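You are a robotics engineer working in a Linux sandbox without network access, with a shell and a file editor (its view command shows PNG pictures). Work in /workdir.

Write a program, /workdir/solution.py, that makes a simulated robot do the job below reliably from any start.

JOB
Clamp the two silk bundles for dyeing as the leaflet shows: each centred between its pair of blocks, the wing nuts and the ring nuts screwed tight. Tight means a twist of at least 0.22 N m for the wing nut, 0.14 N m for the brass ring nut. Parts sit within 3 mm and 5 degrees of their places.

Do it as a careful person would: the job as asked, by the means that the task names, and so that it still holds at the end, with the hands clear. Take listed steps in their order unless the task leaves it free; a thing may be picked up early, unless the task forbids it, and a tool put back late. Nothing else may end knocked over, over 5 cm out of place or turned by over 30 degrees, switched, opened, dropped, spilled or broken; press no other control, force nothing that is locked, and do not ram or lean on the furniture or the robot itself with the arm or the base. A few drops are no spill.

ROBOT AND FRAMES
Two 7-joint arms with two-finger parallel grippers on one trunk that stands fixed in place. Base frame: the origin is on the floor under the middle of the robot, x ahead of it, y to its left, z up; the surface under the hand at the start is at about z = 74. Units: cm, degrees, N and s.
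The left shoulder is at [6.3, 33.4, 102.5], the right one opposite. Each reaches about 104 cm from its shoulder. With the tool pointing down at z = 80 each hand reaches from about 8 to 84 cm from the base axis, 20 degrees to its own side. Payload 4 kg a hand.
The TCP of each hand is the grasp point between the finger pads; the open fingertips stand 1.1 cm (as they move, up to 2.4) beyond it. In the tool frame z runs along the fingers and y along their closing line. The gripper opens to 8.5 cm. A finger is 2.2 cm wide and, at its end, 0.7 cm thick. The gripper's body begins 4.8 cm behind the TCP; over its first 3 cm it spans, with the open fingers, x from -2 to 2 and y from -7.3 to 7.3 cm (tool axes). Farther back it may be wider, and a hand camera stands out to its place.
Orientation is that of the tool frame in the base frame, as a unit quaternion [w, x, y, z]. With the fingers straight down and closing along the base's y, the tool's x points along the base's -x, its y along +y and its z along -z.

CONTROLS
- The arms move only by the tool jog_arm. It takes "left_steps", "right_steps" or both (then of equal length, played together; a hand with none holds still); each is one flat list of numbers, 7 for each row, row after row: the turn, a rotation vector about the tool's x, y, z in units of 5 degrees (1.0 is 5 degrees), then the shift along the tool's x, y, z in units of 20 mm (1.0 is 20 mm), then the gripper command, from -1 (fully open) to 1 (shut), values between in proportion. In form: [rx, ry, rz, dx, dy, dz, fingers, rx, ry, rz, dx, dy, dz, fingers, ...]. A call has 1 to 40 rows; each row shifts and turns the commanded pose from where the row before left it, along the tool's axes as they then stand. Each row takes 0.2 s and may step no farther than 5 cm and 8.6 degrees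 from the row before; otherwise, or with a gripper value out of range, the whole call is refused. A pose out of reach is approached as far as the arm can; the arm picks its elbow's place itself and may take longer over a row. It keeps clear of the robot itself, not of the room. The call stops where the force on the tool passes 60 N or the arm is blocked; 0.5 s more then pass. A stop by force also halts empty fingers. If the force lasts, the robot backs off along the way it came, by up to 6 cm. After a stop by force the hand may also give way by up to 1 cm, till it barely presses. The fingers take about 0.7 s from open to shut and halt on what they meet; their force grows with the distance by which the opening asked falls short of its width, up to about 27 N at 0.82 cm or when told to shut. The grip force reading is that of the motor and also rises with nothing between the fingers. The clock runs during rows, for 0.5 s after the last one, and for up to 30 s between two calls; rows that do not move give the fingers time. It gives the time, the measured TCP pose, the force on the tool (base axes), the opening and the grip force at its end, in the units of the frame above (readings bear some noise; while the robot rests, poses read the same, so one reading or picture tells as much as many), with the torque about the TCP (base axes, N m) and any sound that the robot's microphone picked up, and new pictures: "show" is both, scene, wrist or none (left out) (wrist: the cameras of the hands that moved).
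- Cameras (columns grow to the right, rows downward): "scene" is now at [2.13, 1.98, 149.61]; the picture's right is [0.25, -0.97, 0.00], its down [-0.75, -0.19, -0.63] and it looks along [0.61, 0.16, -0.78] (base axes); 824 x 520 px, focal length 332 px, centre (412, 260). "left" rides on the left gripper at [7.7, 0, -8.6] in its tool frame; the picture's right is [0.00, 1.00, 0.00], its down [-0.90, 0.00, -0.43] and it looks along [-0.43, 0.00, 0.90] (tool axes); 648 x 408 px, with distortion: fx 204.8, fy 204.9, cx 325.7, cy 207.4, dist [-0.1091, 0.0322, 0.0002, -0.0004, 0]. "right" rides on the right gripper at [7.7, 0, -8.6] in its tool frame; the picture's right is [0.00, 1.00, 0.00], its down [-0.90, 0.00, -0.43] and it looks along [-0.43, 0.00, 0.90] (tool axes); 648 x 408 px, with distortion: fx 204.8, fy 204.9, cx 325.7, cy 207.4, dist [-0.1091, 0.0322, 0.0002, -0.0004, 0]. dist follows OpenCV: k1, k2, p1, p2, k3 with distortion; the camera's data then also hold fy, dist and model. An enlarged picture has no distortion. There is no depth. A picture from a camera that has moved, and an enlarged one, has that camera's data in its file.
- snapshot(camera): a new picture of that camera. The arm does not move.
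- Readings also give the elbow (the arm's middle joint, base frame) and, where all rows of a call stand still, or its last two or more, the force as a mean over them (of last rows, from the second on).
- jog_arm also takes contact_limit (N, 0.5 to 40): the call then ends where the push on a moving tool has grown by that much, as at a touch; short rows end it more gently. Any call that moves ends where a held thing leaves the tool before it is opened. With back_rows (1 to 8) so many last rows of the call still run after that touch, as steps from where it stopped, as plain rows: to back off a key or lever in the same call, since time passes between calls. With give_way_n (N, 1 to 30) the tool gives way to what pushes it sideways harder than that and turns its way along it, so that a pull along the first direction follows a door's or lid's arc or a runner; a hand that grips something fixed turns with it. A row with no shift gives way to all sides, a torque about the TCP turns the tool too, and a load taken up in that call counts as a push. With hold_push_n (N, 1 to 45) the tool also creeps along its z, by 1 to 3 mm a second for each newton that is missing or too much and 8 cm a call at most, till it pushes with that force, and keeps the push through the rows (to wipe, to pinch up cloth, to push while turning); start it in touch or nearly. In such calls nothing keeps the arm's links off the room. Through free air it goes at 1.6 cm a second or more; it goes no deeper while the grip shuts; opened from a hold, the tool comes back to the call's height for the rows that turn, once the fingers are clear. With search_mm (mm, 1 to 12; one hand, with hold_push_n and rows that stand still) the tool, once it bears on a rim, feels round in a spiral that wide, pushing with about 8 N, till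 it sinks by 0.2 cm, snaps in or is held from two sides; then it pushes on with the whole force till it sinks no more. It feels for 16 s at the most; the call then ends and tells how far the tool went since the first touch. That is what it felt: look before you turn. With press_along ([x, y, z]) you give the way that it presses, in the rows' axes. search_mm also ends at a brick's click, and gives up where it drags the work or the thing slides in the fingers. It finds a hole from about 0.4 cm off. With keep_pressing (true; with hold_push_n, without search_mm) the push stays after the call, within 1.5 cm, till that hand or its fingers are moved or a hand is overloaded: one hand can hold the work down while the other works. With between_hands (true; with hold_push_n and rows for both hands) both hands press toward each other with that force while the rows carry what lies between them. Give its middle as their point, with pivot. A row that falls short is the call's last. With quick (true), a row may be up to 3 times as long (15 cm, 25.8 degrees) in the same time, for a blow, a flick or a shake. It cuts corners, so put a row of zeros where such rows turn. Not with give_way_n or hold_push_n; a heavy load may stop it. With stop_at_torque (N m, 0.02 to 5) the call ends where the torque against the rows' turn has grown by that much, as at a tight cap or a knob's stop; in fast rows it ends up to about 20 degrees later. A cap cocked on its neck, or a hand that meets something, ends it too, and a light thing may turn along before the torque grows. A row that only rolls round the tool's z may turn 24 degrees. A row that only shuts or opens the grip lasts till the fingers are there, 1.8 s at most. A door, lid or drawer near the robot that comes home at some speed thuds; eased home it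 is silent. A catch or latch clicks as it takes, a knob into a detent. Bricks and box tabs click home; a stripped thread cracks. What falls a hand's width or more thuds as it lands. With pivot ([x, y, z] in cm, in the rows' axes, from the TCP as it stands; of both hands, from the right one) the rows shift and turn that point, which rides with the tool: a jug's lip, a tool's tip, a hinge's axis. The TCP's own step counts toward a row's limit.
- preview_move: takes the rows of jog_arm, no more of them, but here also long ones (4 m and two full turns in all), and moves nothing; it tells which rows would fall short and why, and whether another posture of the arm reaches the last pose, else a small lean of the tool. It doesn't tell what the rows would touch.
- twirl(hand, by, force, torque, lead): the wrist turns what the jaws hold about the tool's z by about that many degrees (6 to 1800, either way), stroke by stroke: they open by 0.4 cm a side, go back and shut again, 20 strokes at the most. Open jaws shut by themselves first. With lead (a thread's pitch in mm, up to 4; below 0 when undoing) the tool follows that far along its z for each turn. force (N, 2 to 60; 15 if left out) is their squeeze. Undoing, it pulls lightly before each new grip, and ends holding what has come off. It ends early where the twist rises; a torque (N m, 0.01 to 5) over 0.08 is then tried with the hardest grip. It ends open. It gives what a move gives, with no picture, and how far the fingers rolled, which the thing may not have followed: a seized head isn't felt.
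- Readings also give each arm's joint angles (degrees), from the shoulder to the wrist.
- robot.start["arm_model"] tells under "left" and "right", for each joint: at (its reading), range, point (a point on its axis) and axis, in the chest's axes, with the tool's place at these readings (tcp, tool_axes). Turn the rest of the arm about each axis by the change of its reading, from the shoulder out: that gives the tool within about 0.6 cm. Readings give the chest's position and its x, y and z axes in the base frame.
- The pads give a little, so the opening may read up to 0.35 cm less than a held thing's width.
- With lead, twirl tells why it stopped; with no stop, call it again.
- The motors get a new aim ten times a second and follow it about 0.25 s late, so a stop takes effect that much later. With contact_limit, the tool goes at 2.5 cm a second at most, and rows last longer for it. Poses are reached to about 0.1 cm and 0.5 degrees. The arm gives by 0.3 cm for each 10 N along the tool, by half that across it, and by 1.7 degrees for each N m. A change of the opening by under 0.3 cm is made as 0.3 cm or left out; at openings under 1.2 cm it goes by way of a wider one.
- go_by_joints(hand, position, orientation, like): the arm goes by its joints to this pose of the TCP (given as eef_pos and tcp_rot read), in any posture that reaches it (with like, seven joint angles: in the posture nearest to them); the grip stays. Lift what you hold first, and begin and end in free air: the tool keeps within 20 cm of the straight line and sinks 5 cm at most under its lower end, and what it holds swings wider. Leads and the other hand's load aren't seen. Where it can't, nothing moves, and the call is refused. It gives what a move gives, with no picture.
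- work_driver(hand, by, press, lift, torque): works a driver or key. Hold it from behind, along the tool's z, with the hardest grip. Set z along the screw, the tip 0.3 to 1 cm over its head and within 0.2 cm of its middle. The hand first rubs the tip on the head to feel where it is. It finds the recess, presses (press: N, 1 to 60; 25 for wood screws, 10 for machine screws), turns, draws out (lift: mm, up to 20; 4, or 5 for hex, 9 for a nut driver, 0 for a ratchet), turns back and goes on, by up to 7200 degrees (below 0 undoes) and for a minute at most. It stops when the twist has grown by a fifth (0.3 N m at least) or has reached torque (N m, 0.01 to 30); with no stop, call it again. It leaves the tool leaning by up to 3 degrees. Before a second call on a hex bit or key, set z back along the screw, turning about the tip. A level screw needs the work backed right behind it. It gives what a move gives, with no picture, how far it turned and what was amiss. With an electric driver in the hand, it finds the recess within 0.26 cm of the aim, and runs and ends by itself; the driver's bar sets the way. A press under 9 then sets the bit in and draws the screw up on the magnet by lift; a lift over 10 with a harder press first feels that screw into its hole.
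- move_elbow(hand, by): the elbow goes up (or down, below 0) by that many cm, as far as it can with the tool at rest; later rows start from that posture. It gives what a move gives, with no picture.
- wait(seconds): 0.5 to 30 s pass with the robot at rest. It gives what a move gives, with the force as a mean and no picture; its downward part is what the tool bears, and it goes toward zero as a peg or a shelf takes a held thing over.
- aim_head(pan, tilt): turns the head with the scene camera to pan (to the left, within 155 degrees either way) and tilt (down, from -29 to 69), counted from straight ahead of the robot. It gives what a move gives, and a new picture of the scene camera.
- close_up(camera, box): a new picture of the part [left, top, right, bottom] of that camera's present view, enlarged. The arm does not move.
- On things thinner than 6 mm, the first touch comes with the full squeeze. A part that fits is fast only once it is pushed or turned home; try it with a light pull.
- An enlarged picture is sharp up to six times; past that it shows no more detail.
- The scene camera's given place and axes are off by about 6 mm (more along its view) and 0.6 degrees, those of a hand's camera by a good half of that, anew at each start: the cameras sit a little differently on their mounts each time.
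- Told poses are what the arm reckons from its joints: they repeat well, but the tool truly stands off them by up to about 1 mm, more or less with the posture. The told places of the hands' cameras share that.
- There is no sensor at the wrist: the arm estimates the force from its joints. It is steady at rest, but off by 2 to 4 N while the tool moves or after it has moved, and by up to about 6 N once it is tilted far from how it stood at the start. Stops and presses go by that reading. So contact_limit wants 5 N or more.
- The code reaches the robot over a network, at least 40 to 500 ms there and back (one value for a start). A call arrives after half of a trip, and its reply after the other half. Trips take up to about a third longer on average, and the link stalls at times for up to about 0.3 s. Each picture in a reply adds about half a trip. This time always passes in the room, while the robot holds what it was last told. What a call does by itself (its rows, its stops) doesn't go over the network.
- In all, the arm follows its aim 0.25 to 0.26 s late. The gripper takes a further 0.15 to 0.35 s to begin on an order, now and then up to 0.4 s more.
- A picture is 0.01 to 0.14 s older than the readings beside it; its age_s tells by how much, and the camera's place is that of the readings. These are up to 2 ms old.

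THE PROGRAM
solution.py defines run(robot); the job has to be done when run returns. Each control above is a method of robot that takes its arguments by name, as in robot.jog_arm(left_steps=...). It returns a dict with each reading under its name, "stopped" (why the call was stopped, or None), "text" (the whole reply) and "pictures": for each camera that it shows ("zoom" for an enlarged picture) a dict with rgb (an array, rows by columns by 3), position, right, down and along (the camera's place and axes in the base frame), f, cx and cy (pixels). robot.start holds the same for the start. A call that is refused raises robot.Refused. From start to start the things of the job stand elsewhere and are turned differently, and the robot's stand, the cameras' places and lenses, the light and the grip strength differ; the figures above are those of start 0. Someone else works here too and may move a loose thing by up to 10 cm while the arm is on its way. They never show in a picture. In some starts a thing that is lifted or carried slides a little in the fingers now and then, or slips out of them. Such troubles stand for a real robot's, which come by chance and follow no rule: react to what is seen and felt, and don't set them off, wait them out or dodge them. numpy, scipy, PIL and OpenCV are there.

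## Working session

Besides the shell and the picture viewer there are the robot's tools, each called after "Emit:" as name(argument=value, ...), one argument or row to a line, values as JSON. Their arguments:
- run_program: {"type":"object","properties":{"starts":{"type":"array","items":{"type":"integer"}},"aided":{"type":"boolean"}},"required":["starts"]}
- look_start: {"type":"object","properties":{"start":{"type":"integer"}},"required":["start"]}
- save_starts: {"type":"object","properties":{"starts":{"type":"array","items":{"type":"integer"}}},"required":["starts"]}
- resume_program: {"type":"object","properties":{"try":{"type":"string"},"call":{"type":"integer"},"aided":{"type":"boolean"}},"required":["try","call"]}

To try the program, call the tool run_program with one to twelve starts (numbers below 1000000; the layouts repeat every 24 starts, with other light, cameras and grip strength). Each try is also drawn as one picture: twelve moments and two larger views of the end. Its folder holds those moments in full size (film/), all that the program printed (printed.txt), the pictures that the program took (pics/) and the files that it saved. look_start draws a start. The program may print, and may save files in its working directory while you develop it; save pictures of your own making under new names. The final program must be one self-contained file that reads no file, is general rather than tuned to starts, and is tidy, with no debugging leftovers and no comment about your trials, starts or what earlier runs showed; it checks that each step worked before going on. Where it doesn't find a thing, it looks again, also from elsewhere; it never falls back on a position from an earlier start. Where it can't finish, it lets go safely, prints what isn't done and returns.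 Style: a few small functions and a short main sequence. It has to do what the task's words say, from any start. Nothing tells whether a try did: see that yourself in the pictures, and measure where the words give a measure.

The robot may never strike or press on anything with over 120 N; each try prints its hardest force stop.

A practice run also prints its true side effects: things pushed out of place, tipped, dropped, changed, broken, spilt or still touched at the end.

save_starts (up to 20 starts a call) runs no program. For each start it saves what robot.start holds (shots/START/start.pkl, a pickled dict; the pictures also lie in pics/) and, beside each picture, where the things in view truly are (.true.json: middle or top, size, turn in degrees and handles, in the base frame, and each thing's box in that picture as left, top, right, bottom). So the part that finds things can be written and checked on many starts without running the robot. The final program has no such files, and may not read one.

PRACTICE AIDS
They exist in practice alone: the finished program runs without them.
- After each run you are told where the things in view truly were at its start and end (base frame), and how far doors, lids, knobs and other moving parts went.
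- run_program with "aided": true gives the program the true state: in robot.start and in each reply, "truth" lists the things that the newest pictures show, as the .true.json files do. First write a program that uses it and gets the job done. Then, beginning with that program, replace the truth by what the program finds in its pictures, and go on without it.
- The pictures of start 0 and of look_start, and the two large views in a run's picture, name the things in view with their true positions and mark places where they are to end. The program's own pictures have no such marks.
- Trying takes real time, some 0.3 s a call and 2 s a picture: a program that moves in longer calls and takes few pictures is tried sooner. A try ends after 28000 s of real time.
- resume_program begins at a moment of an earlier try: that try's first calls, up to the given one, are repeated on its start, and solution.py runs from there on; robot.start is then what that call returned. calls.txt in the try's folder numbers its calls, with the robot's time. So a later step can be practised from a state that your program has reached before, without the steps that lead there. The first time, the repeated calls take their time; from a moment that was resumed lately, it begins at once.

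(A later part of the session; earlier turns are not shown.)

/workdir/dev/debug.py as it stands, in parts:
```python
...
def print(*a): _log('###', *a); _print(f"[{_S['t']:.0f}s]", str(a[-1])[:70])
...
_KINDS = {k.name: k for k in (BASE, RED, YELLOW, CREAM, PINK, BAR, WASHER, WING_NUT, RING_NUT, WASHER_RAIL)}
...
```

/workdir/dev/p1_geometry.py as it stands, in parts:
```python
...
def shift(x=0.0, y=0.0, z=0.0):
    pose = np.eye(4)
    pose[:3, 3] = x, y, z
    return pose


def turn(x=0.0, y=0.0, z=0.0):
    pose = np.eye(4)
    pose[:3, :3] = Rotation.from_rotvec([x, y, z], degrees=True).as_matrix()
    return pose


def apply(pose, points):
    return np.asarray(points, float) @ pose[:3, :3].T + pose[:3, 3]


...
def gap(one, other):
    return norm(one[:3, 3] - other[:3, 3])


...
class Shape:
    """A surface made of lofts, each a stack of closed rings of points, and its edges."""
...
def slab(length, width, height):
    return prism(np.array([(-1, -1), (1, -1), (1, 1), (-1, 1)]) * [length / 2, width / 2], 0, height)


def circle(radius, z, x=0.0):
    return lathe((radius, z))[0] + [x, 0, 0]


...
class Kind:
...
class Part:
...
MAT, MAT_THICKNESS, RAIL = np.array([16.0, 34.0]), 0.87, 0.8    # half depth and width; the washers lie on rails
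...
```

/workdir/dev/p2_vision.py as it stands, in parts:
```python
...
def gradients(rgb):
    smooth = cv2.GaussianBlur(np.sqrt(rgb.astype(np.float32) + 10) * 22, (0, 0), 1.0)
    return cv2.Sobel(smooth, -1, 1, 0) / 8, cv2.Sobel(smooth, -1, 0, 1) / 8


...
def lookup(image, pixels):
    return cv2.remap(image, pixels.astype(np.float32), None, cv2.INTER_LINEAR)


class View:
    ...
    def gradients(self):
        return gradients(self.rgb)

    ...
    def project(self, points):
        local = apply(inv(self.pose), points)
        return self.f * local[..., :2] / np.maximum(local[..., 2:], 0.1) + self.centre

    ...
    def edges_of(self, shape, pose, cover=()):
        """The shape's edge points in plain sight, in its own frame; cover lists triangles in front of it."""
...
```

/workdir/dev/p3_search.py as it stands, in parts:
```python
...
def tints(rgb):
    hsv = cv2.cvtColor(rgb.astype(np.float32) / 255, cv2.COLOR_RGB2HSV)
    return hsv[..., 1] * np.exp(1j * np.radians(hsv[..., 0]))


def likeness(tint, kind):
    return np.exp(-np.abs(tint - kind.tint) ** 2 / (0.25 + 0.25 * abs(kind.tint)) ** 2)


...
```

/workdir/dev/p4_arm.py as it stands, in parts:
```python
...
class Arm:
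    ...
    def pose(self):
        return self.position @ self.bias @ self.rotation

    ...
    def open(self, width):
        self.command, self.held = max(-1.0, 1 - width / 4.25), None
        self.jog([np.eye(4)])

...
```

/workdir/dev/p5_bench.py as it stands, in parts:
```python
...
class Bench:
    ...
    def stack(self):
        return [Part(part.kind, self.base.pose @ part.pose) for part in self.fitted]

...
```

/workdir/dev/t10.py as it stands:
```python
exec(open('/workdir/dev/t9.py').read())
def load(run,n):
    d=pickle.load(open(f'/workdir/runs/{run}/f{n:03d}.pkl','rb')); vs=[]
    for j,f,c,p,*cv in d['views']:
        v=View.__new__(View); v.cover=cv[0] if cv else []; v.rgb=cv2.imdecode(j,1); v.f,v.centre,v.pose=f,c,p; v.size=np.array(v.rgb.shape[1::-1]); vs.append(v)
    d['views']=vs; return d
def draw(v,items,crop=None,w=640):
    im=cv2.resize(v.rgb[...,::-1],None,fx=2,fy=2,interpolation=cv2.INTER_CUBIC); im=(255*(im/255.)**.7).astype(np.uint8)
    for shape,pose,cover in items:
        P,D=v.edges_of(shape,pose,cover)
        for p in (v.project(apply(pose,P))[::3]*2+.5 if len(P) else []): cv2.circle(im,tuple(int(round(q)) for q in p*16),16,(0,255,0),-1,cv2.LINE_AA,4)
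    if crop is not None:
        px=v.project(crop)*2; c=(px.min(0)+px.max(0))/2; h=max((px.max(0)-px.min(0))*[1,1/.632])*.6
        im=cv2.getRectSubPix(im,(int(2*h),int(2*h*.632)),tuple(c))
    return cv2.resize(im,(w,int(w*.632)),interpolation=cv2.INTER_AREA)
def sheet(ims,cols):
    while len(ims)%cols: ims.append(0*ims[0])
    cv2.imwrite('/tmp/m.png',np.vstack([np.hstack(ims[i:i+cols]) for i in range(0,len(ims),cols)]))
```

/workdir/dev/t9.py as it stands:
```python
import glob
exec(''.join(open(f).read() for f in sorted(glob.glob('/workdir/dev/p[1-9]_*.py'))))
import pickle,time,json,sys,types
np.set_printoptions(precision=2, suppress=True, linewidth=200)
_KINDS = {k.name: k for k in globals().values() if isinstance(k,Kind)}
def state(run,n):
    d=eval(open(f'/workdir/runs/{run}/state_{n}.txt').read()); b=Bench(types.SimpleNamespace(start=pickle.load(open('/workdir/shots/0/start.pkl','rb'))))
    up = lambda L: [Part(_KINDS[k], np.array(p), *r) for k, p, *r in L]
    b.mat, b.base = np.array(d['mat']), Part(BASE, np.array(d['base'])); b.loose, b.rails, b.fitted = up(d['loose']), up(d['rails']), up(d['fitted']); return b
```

Emit:
run_program(
  starts=[241,244,250,255],
  aided=true,
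)

```text
start 241: the program ran to its end; ended at 369 s after 240 calls; force stops 0; side effects: none; picture: runs/024_start241/film.png
truly, at the start (base frame, cm): clamp base middle [59.5, 1.5, 82.7], turned -90.0 degrees; red round block middle [71.8, -14.6, 75.4], turned -150.0 degrees; red round block middle [64.8, -27.7, 75.4], turned -42.0 degrees; cream silk bundle middle [52.5, 19.0, 75.8], turned 93.0 degrees; clamp bar middle [72.5, 24.0, 75.5], turned 90.0 degrees; yellow square block middle [72.5, -26.0, 75.4], turned 90.0 degrees; yellow square block middle [64.0, -17.0, 75.4], turned 108.0 degrees; pink silk bundle middle [52.5, 30.2, 75.8], turned 88.0 degrees; clamp bar middle [63.0, 24.0, 75.5], turned 90.0 degrees; steel washer middle [72.5, 5.5, 75.8], turned 90.0 degrees; steel washer middle [72.5, -2.5, 75.8], turned 90.0 degrees; wing nut middle [56.0, -15.5, 75.8], turned 90.0 degrees; brass ring nut middle [56.0, -25.5, 77.0], turned 90.0 degrees; wing nut middle [49.4, -16.2, 75.8], turned 140.0 degrees; brass ring nut middle [50.5, -25.5, 77.0], turned 90.0 degrees; blue work board middle [62.0, 1.5, 74.8], turned -90.0 degrees
truly, at the end (base frame, cm): clamp base middle [59.5, 1.5, 82.7], turned -90.0 degrees; red round block middle [71.8, -14.6, 75.4], turned -150.0 degrees; red round block middle [51.8, 7.3, 75.4], turned 50.0 degrees; cream silk bundle middle [55.7, 12.1, 77.4], turned 92.0 degrees; clamp bar middle [72.5, 24.0, 75.5], turned 90.0 degrees; yellow square block middle [64.0, 2.1, 77.2], turned 81.0 degrees; yellow square block middle [64.0, -17.0, 75.4], turned 108.0 degrees; pink silk bundle middle [52.5, 30.2, 75.8], turned 88.0 degrees; clamp bar middle [59.2, 1.6, 84.0], turned 80.0 degrees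; steel washer middle [60.6, 3.4, 76.8], turned 91.0 degrees; wing nut middle [57.6, -6.2, 77.6], turned 148.0 degrees; brass ring nut middle [59.6, -21.4, 77.0], turned 90.0 degrees; wing nut middle [56.9, -22.7, 75.8], turned 156.0 degrees; brass ring nut middle [55.0, -19.1, 77.0], turned 90.0 degrees; blue work board middle [62.0, 1.5, 74.8], turned -90.0 degrees; blue tie-dyed t-shirt middle [62.2, -55.4, 77.2], its own corners (two of the hem, then the upper outer ends) [[70.1, -54.9, 74.1], [62.9, -55.9, 74.1], [57.2, -45.6, 74.1], [67.7, -63.1, 74.1]], the middle of its top edge [53.8, -53.2, 74.5], 20% lying open
[32s] The clamp is built and tight.
[56s] the wing nut is not where it was
[369s] END real 357

start 244: the program ran to its end; ended at 366 s after 228 calls; force stops 0; side effects: none; picture: runs/024_start244/film.png
truly, at the start (base frame, cm): clamp base middle [64.5, 6.5, 82.7], turned -90.0 degrees; red round block middle [77.5, -11.0, 75.4], turned 90.0 degrees; red round block middle [69.7, -19.3, 75.4], turned -148.0 degrees; cream silk bundle middle [57.5, 24.0, 75.8], turned 93.0 degrees; clamp bar middle [77.5, 29.0, 75.5], turned 90.0 degrees; yellow square block middle [77.5, -21.0, 75.4], turned 90.0 degrees; yellow square block middle [68.0, -11.0, 75.4], turned 90.0 degrees; pink silk bundle middle [57.5, 35.2, 75.8], turned 88.0 degrees; clamp bar middle [68.0, 29.0, 75.5], turned 90.0 degrees; steel washer middle [77.5, 10.5, 75.8], turned 90.0 degrees; steel washer middle [77.5, 2.5, 75.8], turned 90.0 degrees; wing nut middle [62.1, -11.9, 75.8], turned 137.0 degrees; brass ring nut middle [61.9, -19.6, 77.0], turned -164.0 degrees; wing nut middle [55.5, -10.5, 75.8], turned 90.0 degrees; brass ring nut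 middle [55.5, -20.5, 77.0], turned 90.0 degrees; blue work board middle [67.0, 6.5, 74.8], turned -90.0 degrees
truly, at the end (base frame, cm): clamp base middle [64.5, 6.5, 82.7], turned -90.0 degrees; red round block middle [77.5, -11.0, 75.4], turned 90.0 degrees; red round block middle [68.7, 7.7, 77.2], turned 93.0 degrees; cream silk bundle middle [55.4, 18.8, 75.8], turned 61.0 degrees; clamp bar middle [77.5, 29.0, 75.5], turned 90.0 degrees; yellow square block middle [77.5, -21.0, 75.4], turned 90.0 degrees; yellow square block middle [69.9, -8.7, 75.4], turned 111.0 degrees; pink silk bundle middle [57.5, 35.2, 75.8], turned 88.0 degrees; clamp bar middle [65.3, 30.5, 75.5], turned 91.0 degrees; steel washer middle [72.4, 5.3, 75.0], turned 90.0 degrees; wing nut middle [60.1, -8.0, 75.8], turned 137.0 degrees; brass ring nut middle [62.6, -13.7, 75.6], turned -140.0 degrees; wing nut middle [57.9, -3.2, 75.8], turned 94.0 degrees; brass ring nut middle [58.0, 0.4, 76.2], turned 36.0 degrees; blue work board middle [67.0, 6.5, 74.8], turned -90.0 degrees; clamp leaflet middle [94.0, 6.5, 87.3], turned -90.0 degrees
[35s] The clamp is built and tight.
[362s] the clamp bar is not where it was
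[366s] END real 355

start 250: the program ran to its end; ended at 403 s after 227 calls; force stops 0; side effects: none; picture: runs/024_start250/film.png
truly, at the start (base frame, cm): clamp base middle [64.5, 6.5, 82.7], turned -90.0 degrees; red round block middle [77.5, -11.0, 75.4], turned 90.0 degrees; red round block middle [68.0, -21.0, 75.4], turned 90.0 degrees; cream silk bundle middle [57.5, 24.0, 75.8], turned 93.0 degrees; clamp bar middle [77.5, 29.0, 75.5], turned 90.0 degrees; yellow square block middle [77.5, -21.0, 75.4], turned 90.0 degrees; yellow square block middle [68.0, -11.0, 75.4], turned 90.0 degrees; pink silk bundle middle [57.5, 35.2, 75.8], turned 88.0 degrees; clamp bar middle [68.0, 29.0, 75.5], turned 90.0 degrees; steel washer middle [77.5, 10.5, 75.8], turned 90.0 degrees; steel washer middle [77.5, 2.5, 75.8], turned 90.0 degrees; wing nut middle [61.0, -10.5, 75.8], turned 90.0 degrees; brass ring nut middle [61.0, -20.5, 77.0], turned 90.0 degrees; wing nut middle [55.3, -8.5, 75.8], turned -179.0 degrees; brass ring nut middle [55.5, -20.5, 77.0], turned 90.0 degrees; blue work board middle [67.0, 6.5, 74.8], turned -90.0 degrees
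truly, at the end (base frame, cm): clamp base middle [64.5, 6.5, 82.7], turned -90.0 degrees; red round block middle [77.5, -11.0, 75.4], turned 90.0 degrees; red round block middle [67.1, -22.4, 75.4], turned 169.0 degrees; cream silk bundle middle [57.7, 20.8, 75.8], turned 94.0 degrees; clamp bar middle [77.5, 29.0, 75.5], turned 90.0 degrees; yellow square block middle [77.5, -21.0, 75.4], turned 90.0 degrees; yellow square block middle [64.6, 3.2, 79.0], turned 64.0 degrees; pink silk bundle middle [57.5, 35.2, 75.8], turned 88.0 degrees; clamp bar middle [72.1, 14.3, 75.5], turned 90.0 degrees; steel washer middle [69.4, -6.8, 75.0], turned 38.0 degrees; steel washer middle [73.4, 2.4, 75.0], turned 91.0 degrees; wing nut middle [63.7, -2.2, 77.6], turned 92.0 degrees; brass ring nut middle [59.8, -7.8, 77.0], turned 89.0 degrees; wing nut middle [55.3, -8.5, 75.8], turned -179.0 degrees; brass ring nut middle [63.7, -16.0, 75.6], turned -128.0 degrees; blue work board middle [67.0, 6.5, 74.8], turned -90.0 degrees
[36s] The clamp is built and tight.
[403s] END real 374

start 255: the program ran to its end; ended at 439 s after 252 calls; force stops 0; side effects: none; picture: runs/024_start255/film.png
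truly, at the start (base frame, cm): clamp base middle [59.5, 1.5, 82.7], turned -90.0 degrees; red round block middle [72.5, -16.0, 75.4], turned 90.0 degrees; red round block middle [63.0, -26.0, 75.4], turned 90.0 degrees; cream silk bundle middle [52.8, 20.9, 75.8], turned -162.0 degrees; clamp bar middle [78.4, 29.6, 75.5], turned 177.0 degrees; yellow square block middle [72.5, -26.0, 75.4], turned 90.0 degrees; yellow square block middle [63.5, -17.2, 75.4], turned -170.0 degrees; pink silk bundle middle [52.5, 30.2, 75.8], turned 88.0 degrees; clamp bar middle [63.0, 24.0, 75.5], turned 90.0 degrees; steel washer middle [72.5, 5.5, 75.8], turned 90.0 degrees; steel washer middle [72.5, -2.5, 75.8], turned 90.0 degrees; wing nut middle [56.0, -15.5, 75.8], turned 90.0 degrees; brass ring nut middle [56.0, -25.5, 77.0], turned 90.0 degrees; wing nut middle [50.5, -15.5, 75.8], turned 90.0 degrees; brass ring nut middle [50.5, -25.5, 77.0], turned 90.0 degrees; blue work board middle [62.0, 1.5, 74.8], turned -90.0 degrees
truly, at the end (base frame, cm): clamp base middle [59.5, 1.5, 82.7], turned -90.0 degrees; red round block middle [72.5, -16.0, 75.4], turned 90.0 degrees; red round block middle [56.8, 0.9, 77.2], turned 92.0 degrees; cream silk bundle middle [57.8, 5.2, 78.5], turned -174.0 degrees; clamp bar middle [78.4, 29.6, 75.5], turned 177.0 degrees; yellow square block middle [62.5, -4.8, 77.2], turned -144.0 degrees; yellow square block middle [63.5, -17.2, 75.4], turned -170.0 degrees; pink silk bundle middle [52.5, 30.2, 75.8], turned 88.0 degrees; clamp bar middle [63.0, 6.3, 78.6], turned 104.0 degrees; steel washer middle [69.9, 6.5, 75.6], turned -94.0 degrees; steel washer middle [66.6, 2.7, 76.0], turned 179.0 degrees; wing nut middle [66.0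, -10.2, 75.6], turned -73.0 degrees; brass ring nut middle [42.4, -9.1, 74.7], turned -23.0 degrees; wing nut middle [60.7, 0.5, 77.6], turned 88.0 degrees; brass ring nut middle [55.4, -17.3, 77.0], turned 90.0 degrees; blue work board middle [62.0, 1.5, 74.8], turned -90.0 degrees
[36s] The clamp is built and tight.
[438s] END real 413
```

```bash
cd /workdir; cat > dev/t13.py <<'E'
exec(open('/workdir/dev/t10.py').read())
NAMES={'red block':'red round block','yellow block':'yellow square block','cream bundle':'cream silk bundle','pink bundle':'pink silk bundle','clamp bar':'clamp bar','washer':'steel washer','wing nut':'wing nut','ring nut':'brass ring nut'}
def drops(pat='024'):
    for f in sorted(glob.glob(f'/workdir/runs/{pat}*/f9??.pkl')):
        run=f.split('/')[3]; n=int(f[-7:-4]); d=load(run,n); d['run'],d['n']=run,n
        ts=[t for t in d['truth'] if t['name']==NAMES[d['kind']]]
        d['true']=min(ts,key=lambda t:norm(np.array(t['centre'])[:2]-d['middle'][:2]),default=None); d['all']=ts
        yield d
E
cat > /tmp/a.py <<'E'
exec(open('/workdir/dev/t13.py').read())
ims=[]
for d in drops():
    t=d['true']
    if not t: print(d['run'],d['n'],d['kind'],None); continue
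    print(d['run'][-3:],d['n'],d['kind'],np.array(t['centre'])-d['middle'],t['size'],t['yaw'],t['tilt'],t['foot_top_z'])
    if t['tilt']>8:
        c=np.array(t['centre']); r=max(t['size'])*.6+.5
        ims+=[draw(v,[],np.array([c-[r,r,0],c+[r,r,0]]),300) for v in d['views']]
sheet(ims,6)
E
python3 /tmp/a.py
```

```text
241 901 washer [-0.07  0.21  1.95] [2.4, 2.4, 0.3] 90.0 0 [76.7, 77.0]
241 902 washer [ 0.3  -0.31  1.95] [2.4, 2.4, 0.3] 91.0 0 [76.7, 77.0]
241 903 wing nut [-0.05 -0.12  2.75] [4.0, 1.6, 1.9] 89.0 0 [76.7, 78.6]
241 904 ring nut [0.04 0.04 2.15] [3.3, 1.9, 4.2] 90.0 0 [74.9, 79.1]
241 905 ring nut [-0.03  0.01  2.15] [3.3, 1.9, 4.2] 90.0 0 [74.9, 79.1]
241 906 red block [-7.59 11.9   0.55] [5.2, 5.2, 1.0] 50.0 180 [74.9, 75.9]
241 907 yellow block [0.79 0.08 2.45] [4.6, 4.6, 1.0] 87.0 6 [76.5, 78.1]
241 908 cream bundle [0.01 0.53 2.55] [8.0, 5.7, 1.8] 92.0 25 [74.9, 80.0]
241 909 clamp bar [-0.49 -3.13  9.15] [19.0, 5.0, 1.2] 80.0 46 [76.7, 91.2]
244 901 wing nut [-0.06 -0.09  0.98] [4.0, 1.6, 1.9] 137.0 0 [74.9, 76.8]
244 902 washer [-0.01  0.63  0.18] [2.4, 2.4, 0.3] 91.0 0 [74.9, 75.2]
244 903 washer [ 0.1  -0.01  0.18] [2.4, 2.4, 0.3] 90.0 0 [74.9, 75.2]
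244 904 wing nut [-0.04 -0.09  0.98] [4.0, 1.6, 1.9] 93.0 0 [74.9, 76.8]
244 905 ring nut [-3.83  0.5   1.38] [3.3, 1.9, 4.2] 36.0 123 [73.9, 78.4]
244 906 ring nut [ 1.92 -2.49  0.78] [3.3, 1.9, 4.2] -140.0 102 [74.1, 77.1]
244 907 red block [2.89 6.35 2.38] [5.2, 5.2, 1.0] 93.0 180 [76.7, 77.7]
244 908 yellow block [ 4.12 -9.83  0.58] [4.6, 4.6, 1.0] 111.0 180 [74.9, 75.9]
244 909 cream bundle [-6.16  0.54  0.98] [8.0, 5.7, 1.8] 61.0 180 [74.9, 76.7]
250 901 washer [ 8.39 -2.67  0.88] [2.4, 2.4, 0.3] 90.0 0 [75.7, 76.0]
250 902 ring nut [-0.07  0.11  2.08] [3.3, 1.9, 4.2] 90.0 0 [74.9, 79.1]
250 903 washer [0.19 0.03 0.08] [2.4, 2.4, 0.3] 91.0 0 [74.9, 75.2]
250 904 wing nut [0.03 0.06 2.68] [4.0, 1.6, 1.9] 91.0 0 [76.7, 78.6]
250 905 ring nut [-0.86  2.14  2.08] [3.3, 1.9, 4.2] 89.0 0 [74.9, 79.1]
250 906 red block [11.44 -6.22  0.48] [5.2, 5.2, 1.0] 90.0 0 [74.9, 75.9]
250 907 yellow block [-0.28  0.41  4.08] [4.6, 4.6, 1.0] 86.0 90 [76.7, 81.3]
250 908 cream bundle [0.03 0.   0.88] [8.0, 5.7, 1.8] 94.0 0 [74.9, 76.7]
250 909 clamp bar [5.8  0.31 0.58] [19.0, 5.0, 1.2] 90.0 0 [74.9, 76.1]
255 901 washer [-0.11  0.68  0.68] [2.4, 2.4, 0.3] -94.0 151 [74.7, 76.5]
255 902 wing nut [-0.11  0.07  2.68] [4.0, 1.6, 1.9] 88.0 0 [76.7, 78.6]
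255 903 washer [-0.42 -0.05  1.08] [2.4, 2.4, 0.3] 179.0 90 [74.4, 77.6]
255 904 wing nut [0.06 5.98 2.68] [4.0, 1.6, 1.9] 88.0 0 [76.7, 78.6]
255 905 ring nut [ -9.8  -10.38   2.08] [3.3, 1.9, 4.2] 90.0 0 [74.9, 79.1]
255 906 ring nut [-0.04  0.12  2.08] [3.3, 1.9, 4.2] 90.0 0 [74.9, 79.1]
255 907 red block [-0.11 -0.91  2.28] [5.2, 5.2, 1.0] 92.0 0 [76.7, 77.7]
255 908 yellow block [1.31 1.14 2.28] [4.6, 4.6, 1.0] -143.0 180 [76.7, 77.7]
255 909 cream bundle [-0.11  0.66  3.28] [8.0, 5.7, 1.8] -172.0 13 [76.7, 79.8]
255 910 clamp bar [ 3.02 -6.26  3.68] [19.0, 5.0, 1.2] 104.0 33 [76.7, 80.5]
```

View /tmp/m.png

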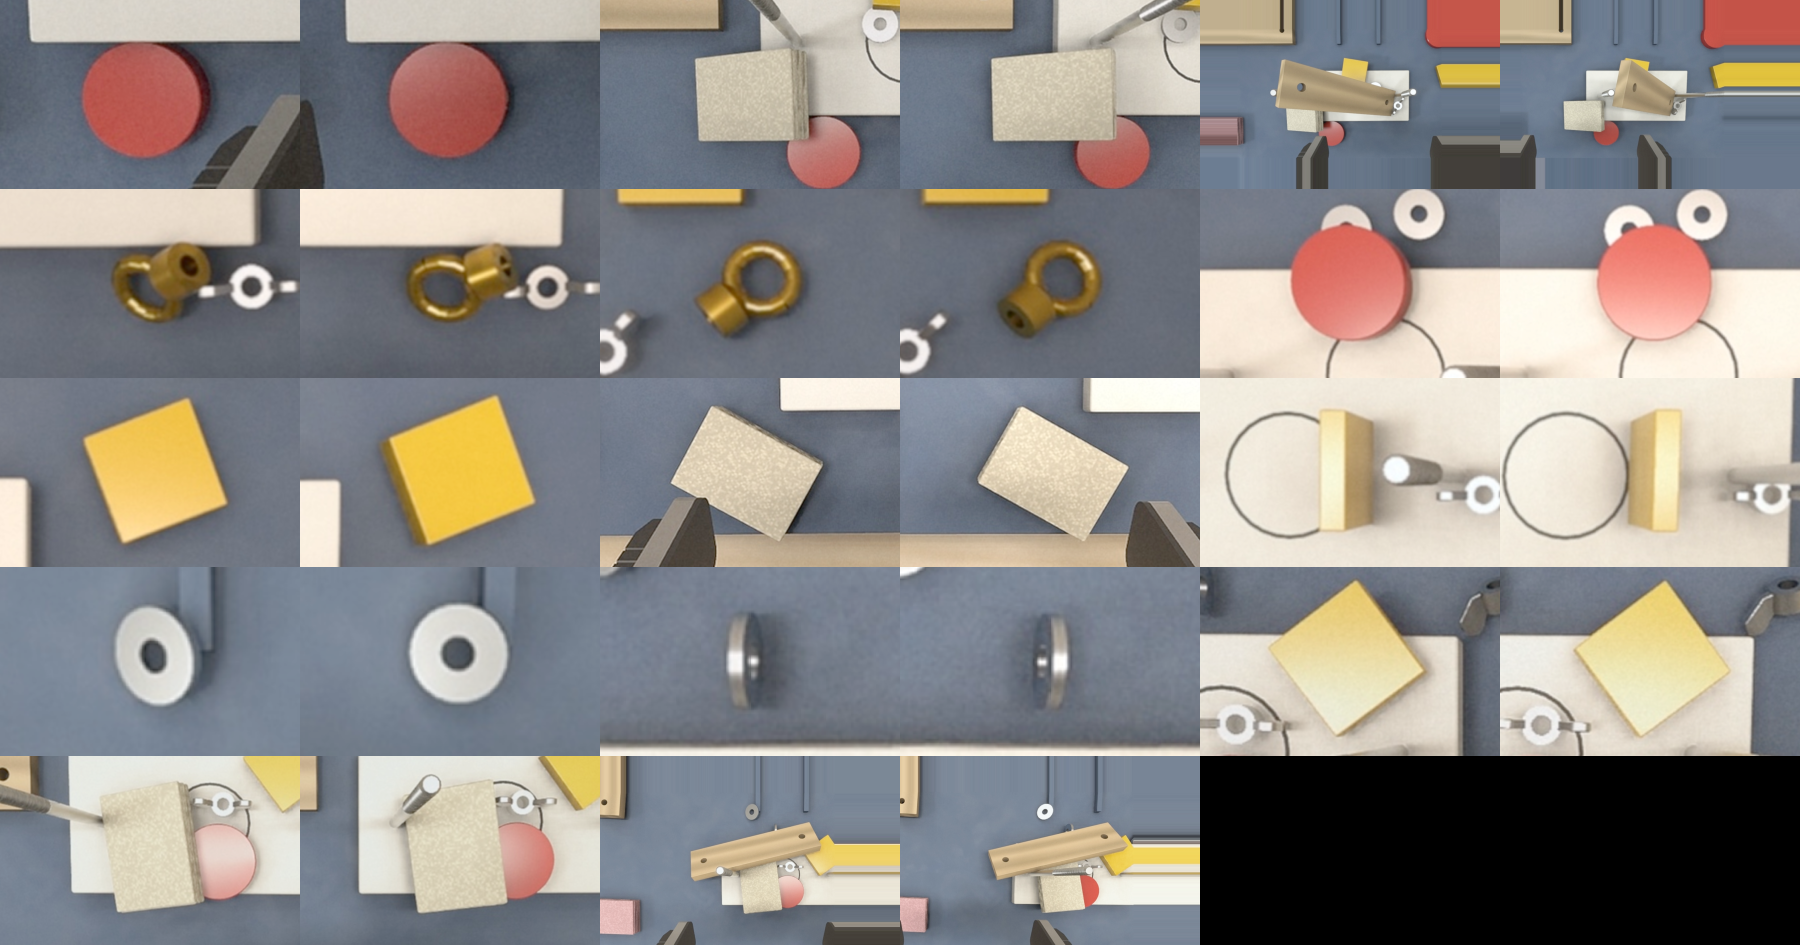

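```bash
cd /workdir; cat > /tmp/a.py <<'E'
exec(open('/workdir/dev/t13.py').read())
def overlook(self, parts):
    mask=np.ones(self.rgb.shape[:2],np.float32)
    for part,margin in parts:
        points=apply(part.pose,self.edges_of(part.kind.shape,part.pose)[0])
        for pixel,d in zip(self.project(points),norm(points-self.pose[:3,3],axis=1)):
            cv2.circle(mask,np.round(pixel).astype(int).tolist(),int(margin*self.f/d+1),0,-1)
    for t in np.concatenate(self.cover): cv2.fillConvexPoly(mask,np.round(self.project(t)).astype(np.int32),0)
    self.directions=self.directions*mask[...,None]
MATK=Kind('mat',Shape(slab(*2*MAT,MAT_THICKNESS)-[0,0,MAT_THICKNESS]),0j,0,180)
ims=[]
for d in list(drops())[::3]:
    b=state(d['run'],d['state']); kind=_KINDS[d['kind']]
    v=d['views'][0]
    overlook(v,[(b.base,.3),(Part(MATK,b.mat),.6)]+[(p,.5) for p in b.loose+b.rails])
    e=norm(cv2.GaussianBlur(v.directions,(0,0),1.5),axis=2)
    L=cv2.dilate(cv2.blur(likeness(tints(v.rgb),kind),(3,3)),np.ones((5,5)))
    ims+=[cv2.resize(v.rgb[...,::-1],(432,272)),cv2.resize((np.dstack([e,e*L,e*L])*500).clip(0,255).astype(np.uint8),(432,272))]
sheet(ims,4)
E
python3 /tmp/a.py
```

```text
(no output)
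```

View /tmp/m.png

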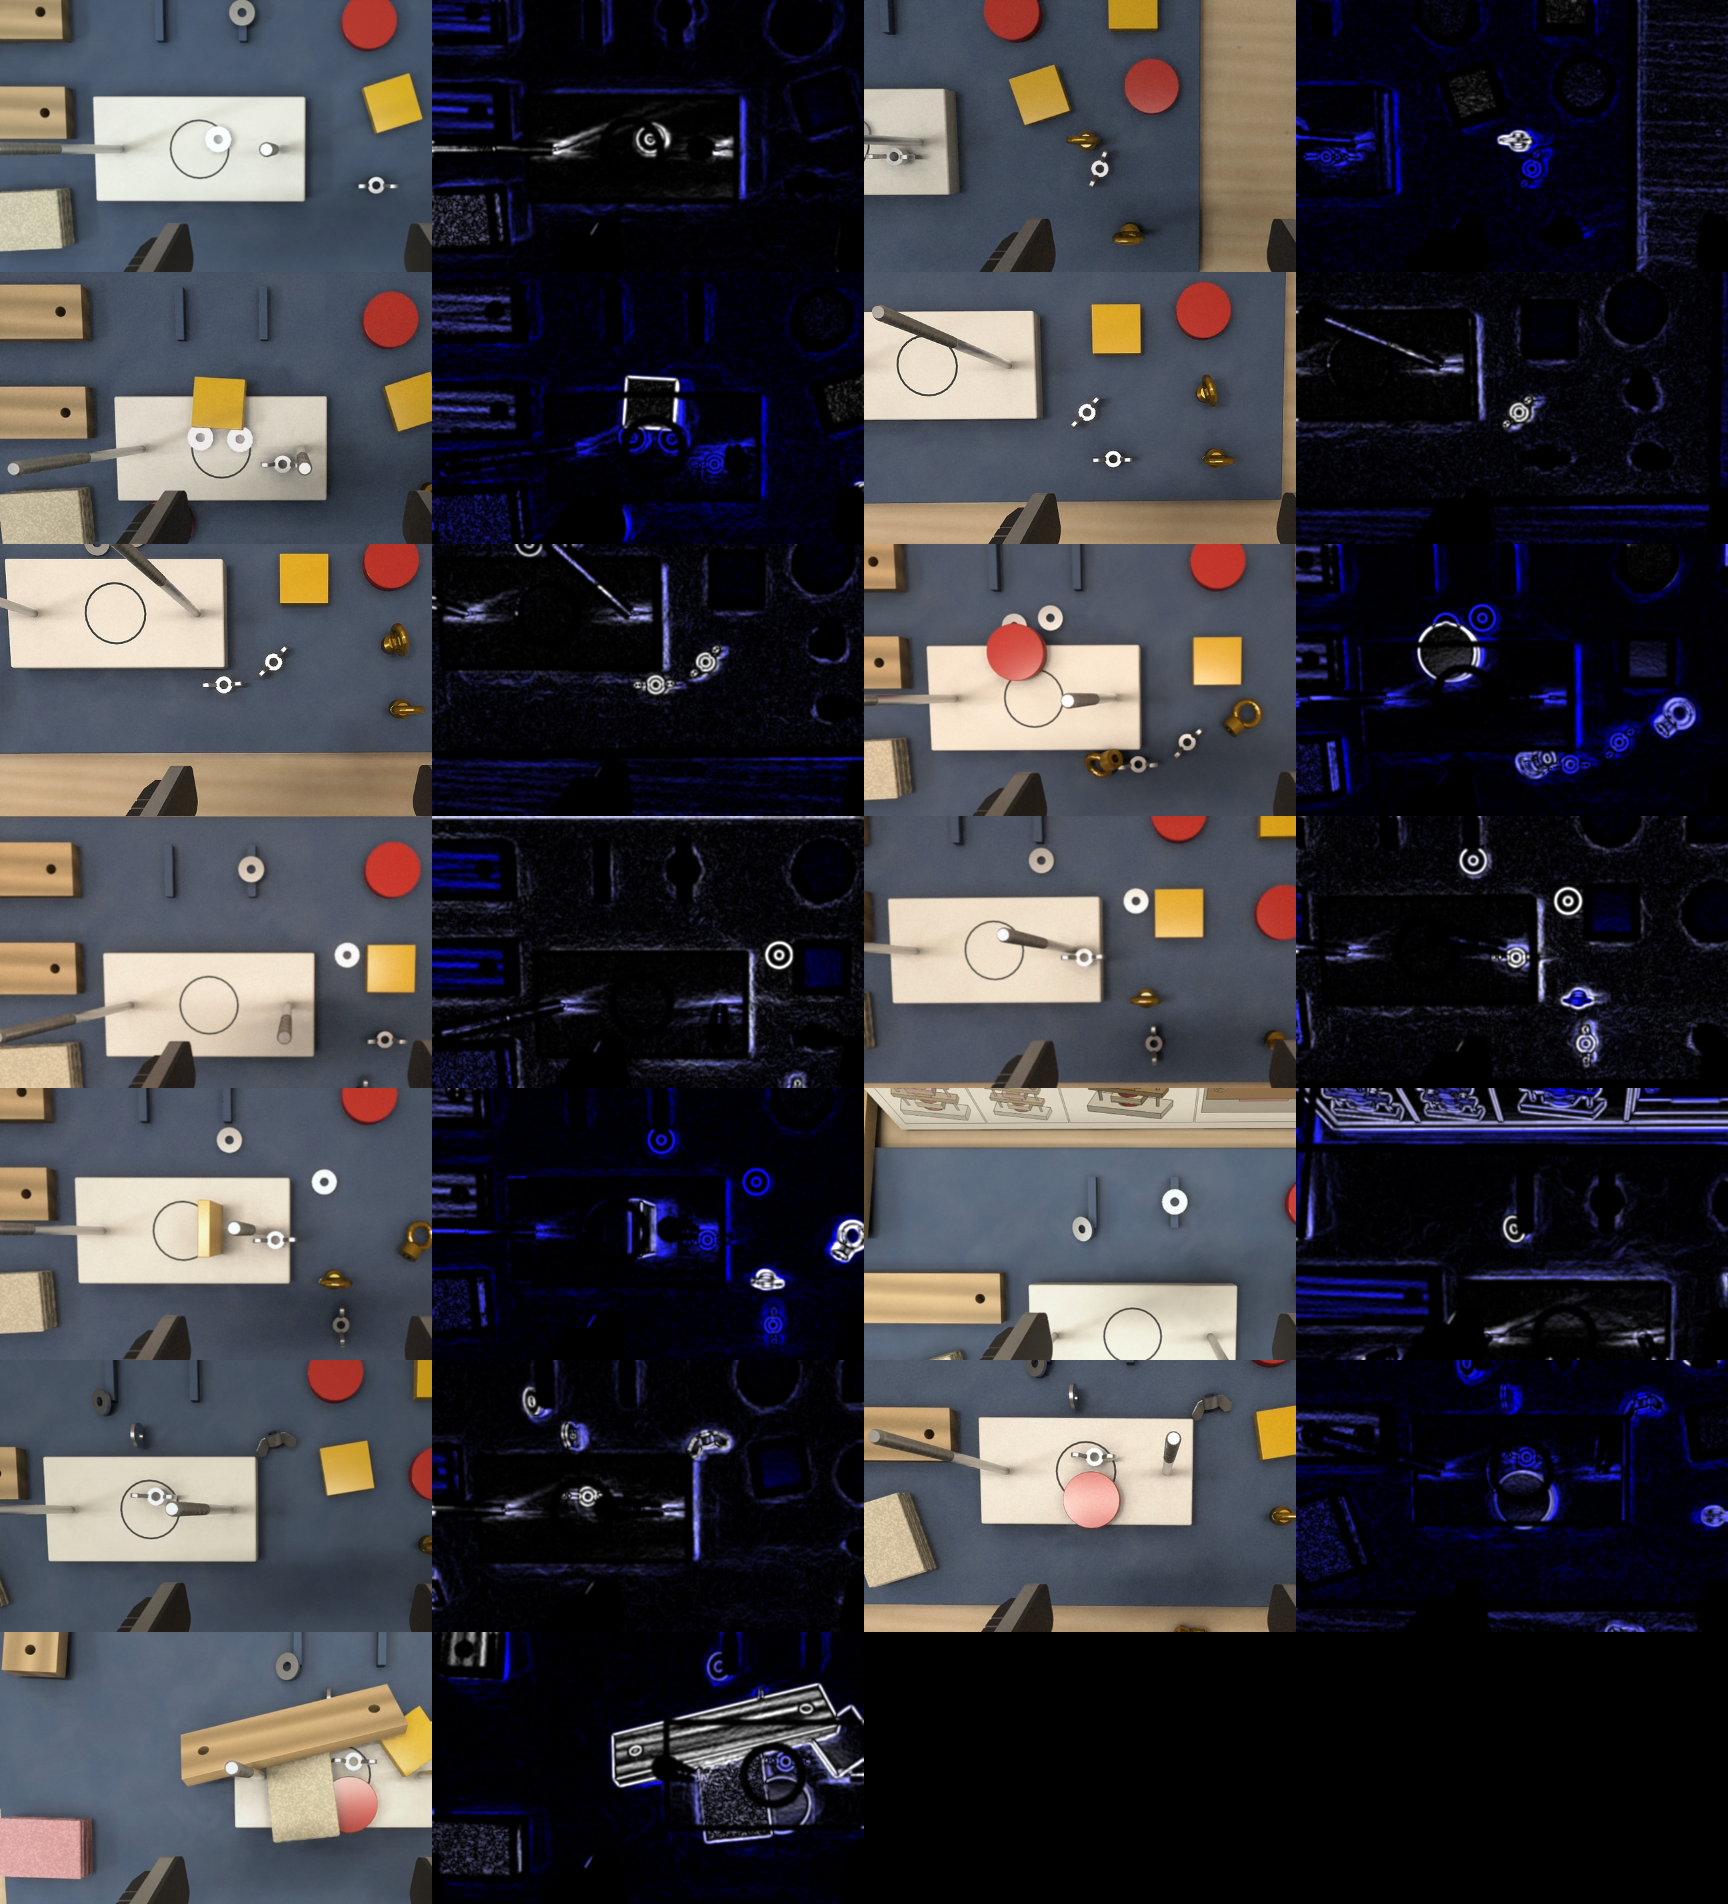

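```bash
cd /workdir; cat > dev/t14.py <<'E'
exec(open('/workdir/dev/t13.py').read())
cv2.setNumThreads(1)
def overlook(self, parts):
    mask=np.ones(self.rgb.shape[:2],np.float32)
    for part in parts:
        points=apply(part.pose,self.edges_of(part.kind.shape,part.pose)[0])
        for pixel,d in zip(self.project(points),norm(points-self.pose[:3,3],axis=1)):
            cv2.circle(mask,np.round(pixel).astype(int).tolist(),int(0.3*self.f/d+1),0,-1)
    for t in np.concatenate(self.cover): cv2.fillConvexPoly(mask,np.round(self.project(t)).astype(np.int32),0)
    self.gradients=[g*mask[...,None] for g in gradients(self.rgb)]; self.__dict__.pop('directions',0)
MATK=Kind('mat',Shape(slab(*2*MAT,MAT_THICKNESS)-[0,0,MAT_THICKNESS]),0j,0,180)
def like(t,kind): return np.maximum(likeness(t,kind),0.7*likeness(2*t,kind))
def strangers(views,kind,middle,mat,count):
    size=min(norm([kind.shape.radius,kind.shape.height/2]),6)
    steps=np.arange(-20,20,0.5); grid=np.stack(np.meshgrid(steps,steps,np.arange(-0.5,15,0.5)),-1)+middle
    scores=[]
    for v in views:
        strength=np.minimum(sum((g**2).mean(2) for g in v.gradients)/60,1)*cv2.dilate(like(tints(cv2.blur(v.rgb,(3,3))),kind),np.ones((5,5)))
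        s=cv2.GaussianBlur(strength,(0,0),0.75*size*v.f/norm(middle-v.pose[:3,3]))
        scores.append(lookup(s,v.project(grid).reshape(len(steps),-1,2)).reshape(grid.shape[:3]))
    score=np.sqrt(scores).sum(0)*(apply(inv(mat),grid)[...,0]<MAT[0]+2)
    peaks=np.argwhere(score==maximum_filter(score,(7,7,15)))
    peaks=peaks[np.argsort(-score[tuple(peaks.T)])[:count]]
    return grid[tuple(peaks.T)],score[tuple(peaks.T)]
def truepart(t):
    k=_KINDS[{v:k for k,v in NAMES.items()}[t['name']]]
    return Part(k,shift(*t['centre'])@turn(z=t['yaw'])@turn(x=t['tilt'])@shift(z=-k.shape.height/2))
def prepared():
    for d in drops():
        b=state(d['run'],d['state']); kind=_KINDS[d['kind']]; t=d['true']
        if (d['run'][-3:],d['n']) in (('250',901),('250',905),('255',904),('255',905)): t=d['true']=None
        others={tuple(x['centre']):truepart(x) for x in d['truth'] if x['name'] in NAMES.values() and (t is None or norm(np.array(x['centre'])-t['centre'])>.3)}
        d['known']=[b.base,Part(MATK,b.mat)]+b.loose+b.rails+[p for p in others.values() if all(gap(p.pose,q.pose)>1 for q in b.loose)]
        yield d,b,kind,t
E
cat > /tmp/a.py <<'E'
exec(open('/workdir/dev/t14.py').read())
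for d,b,kind,t in prepared():
    for v in d['views']: overlook(v,d['known'])
    P,S=strangers(d['views'],kind,d['middle'],b.mat,3)
    print(d['run'][-3:],d['n'],kind.name[:6],*[f'{(p-(t["centre"] if t else d["middle"])).round(1)} {s:.2f} |' for p,s in zip(P,S)])
E
time python3 /tmp/a.py
```

```text
241 901 washer [ 0.1  0.3 -1. ] 0.89 | [-0.4  2.8 11.5] 0.83 | [-0.9  8.8  0. ] 0.78 |
241 902 washer [-0.3 -0.7 -0.5] 0.91 | [-0.8  1.8  8.5] 0.81 | [-1.3 -2.7 11.5] 0.68 |
241 903 wing n [ 0.1 -0.4 -0.8] 0.99 | [ 0.1  3.6 11.7] 0.62 | [ 1.6 13.1 -1.3] 0.54 |
241 904 ring n [-0.  -0.  -0.2] 0.86 | [-0.5 -3.  12.3] 0.52 | [-0.5  3.  12.3] 0.51 |
241 905 ring n [ 0.  -0.  -0.2] 0.86 | [-0.5  3.  12.3] 0.50 | [ 13.  -14.   -0.7] 0.27 |
241 906 red bl [-0.4 -1.4 -0.1] 0.68 | [19.6  6.6  2.9] 0.25 | [ 21.1 -21.9  -0.6] 0.23 |
241 907 yellow [ 1.2 -0.1 -0.5] 0.59 | [-0.3  3.9 12. ] 0.40 | [ -0.8 -19.1   1. ] 0.34 |
241 908 cream  [ 1.  -1.  -3.1] 0.62 | [  3.5 -19.5   0.4] 0.37 | [-3.5 19.  -0.6] 0.37 |
241 909 clamp  [1.  5.1 5.3] 0.46 | [-0.5 -3.9 -8.2] 0.43 | [14.  18.6 -9.7] 0.29 |
244 901 wing n [0.1 0.1 0. ] 0.92 | [-0.4 -2.9 13.5] 0.58 | [4.1 6.1 2.5] 0.46 |
244 902 washer [ 0.  -0.1  0.3] 1.17 | [13.  11.9  1.3] 1.15 | [13.   4.4  1.3] 1.13 |
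244 903 washer [-0.1  0.   0.3] 1.17 | [12.4  9.   2.3] 1.16 | [12.4 -2.5  2.3] 1.15 |
244 904 wing n [0.  0.1 0. ] 0.93 | [ 7.   2.6 13. ] 0.56 | [-0.5  3.6 13.5] 0.54 |
244 905 ring n [-0.2  0.  -0.4] 0.97 | [-0.2 19.   1.6] 0.58 | [  4.3 -19.5   2.1] 0.58 |
244 906 ring n [ 0.1 -0.   0.2] 1.08 | [-1.4 -2.5 13.7] 0.68 | [-1.4  4.5 13.7] 0.66 |
244 907 red bl [-0.4 -1.4 -1.4] 0.54 | [ -5.4 -21.4  -1.4] 0.45 | [  9.6 -25.4   0.1] 0.42 |
244 908 yellow [ 0.4 -0.2 -1.1] 0.71 | [ 7.9 -9.2  2.4] 0.56 | [-6.6 -5.2 -0.1] 0.51 |
244 909 cream  [ 0.2 -0.  -1.5] 0.69 | [  3.2 -20.5  -1.5] 0.42 | [13.2  8.5 13. ] 0.39 |
250 901 washer [  0. -12.   1.] 0.95 | [ -0.5 -10.5  11. ] 0.64 | [-4.5  8.5  1.5] 0.62 |
250 902 ring n [ 0.1 -0.1 -0.1] 0.83 | [-5.9 11.4  9.9] 0.35 | [-5.4 -5.6 11.9] 0.33 |
250 903 washer [-0.2 -0.   0.4] 1.19 | [9.8 1.  7.9] 0.95 | [-4.2 -9.5  0.4] 0.93 |
250 904 wing n [-0.  -0.1  0.3] 0.85 | [ 5.  -4.6 -1.2] 0.54 | [-5.5 -7.1 11.8] 0.42 |
250 905 ring n [ 3.5 -6.5 -0.5] 0.57 | [-6.  10.5 13.5] 0.36 | [ 1.5 -7.  14.5] 0.36 |
250 906 red bl [-13.4  -4.8   0.5] 0.43 | [-11.9  -3.3  13.5] 0.36 | [-10.9 -12.8   3. ] 0.29 |
250 907 yellow [ -0.7 -20.4  -4.1] 0.58 | [ 0.3 -0.4  0.4] 0.49 | [12.8 19.1 -2.1] 0.43 |
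250 908 cream  [-0.5 -0.  -1.4] 0.62 | [ 13.5 -20.   -1.4] 0.49 | [ 6.5 -6.5 13.6] 0.41 |
250 909 clamp  [-0.3  5.7  1.4] 0.52 | [-2.8 -0.3 13.9] 0.50 | [ 0.2 -6.8  1.9] 0.48 |
255 901 washer [ 7.6  4.8 12.3] 1.15 | [10.1  4.3  3.3] 1.14 | [ 6.6  0.8 13.8] 1.11 |
255 902 wing n [ 0.1 -0.1 -0.2] 0.83 | [-0.4  2.4  9.8] 0.59 | [ 9.6  5.9 -2.2] 0.49 |
255 903 washer [-0.1  0.1  0.4] 1.09 | [12.4 13.1  2.4] 1.07 | [9.9 9.1 7.9] 1.05 |
255 904 wing n [ 9.5 12.   0.5] 0.50 | [-1.  11.5 11.5] 0.44 | [-1.  14.   1.5] 0.44 |
255 905 ring n [ 13.  -12.5   1. ] 0.45 | [ 4. -3.  2.] 0.42 | [-10. -10.   4.] 0.38 |
255 906 ring n [ 0.  -0.1 -0.1] 0.86 | [ 9.  -1.1 -0.6] 0.40 | [-8.5  7.4 10.4] 0.40 |
255 907 red bl [ 13.1 -16.1  -1.3] 0.51 | [ 0.1 -0.6 -2.8] 0.49 | [-3.9 19.4 -2.8] 0.35 |
255 908 yellow [ 0.2 -0.6 -2.8] 0.55 | [-1.3 -4.6 12.2] 0.52 | [  0.2 -13.6  -0.8] 0.42 |
255 909 cream  [-0.9 -0.2 -3.8] 0.53 | [-5.4 18.8  0.2] 0.28 | [13.1  0.8 -1.8] 0.25 |
255 910 clamp  [-0.5 -4.7  7.8] 0.58 | [-1.5  4.3 -0.7] 0.54 | [ 9.  25.3 -0.7] 0.37 |
real	0m7.819s
user	0m13.270s
sys	0m0.351s
```

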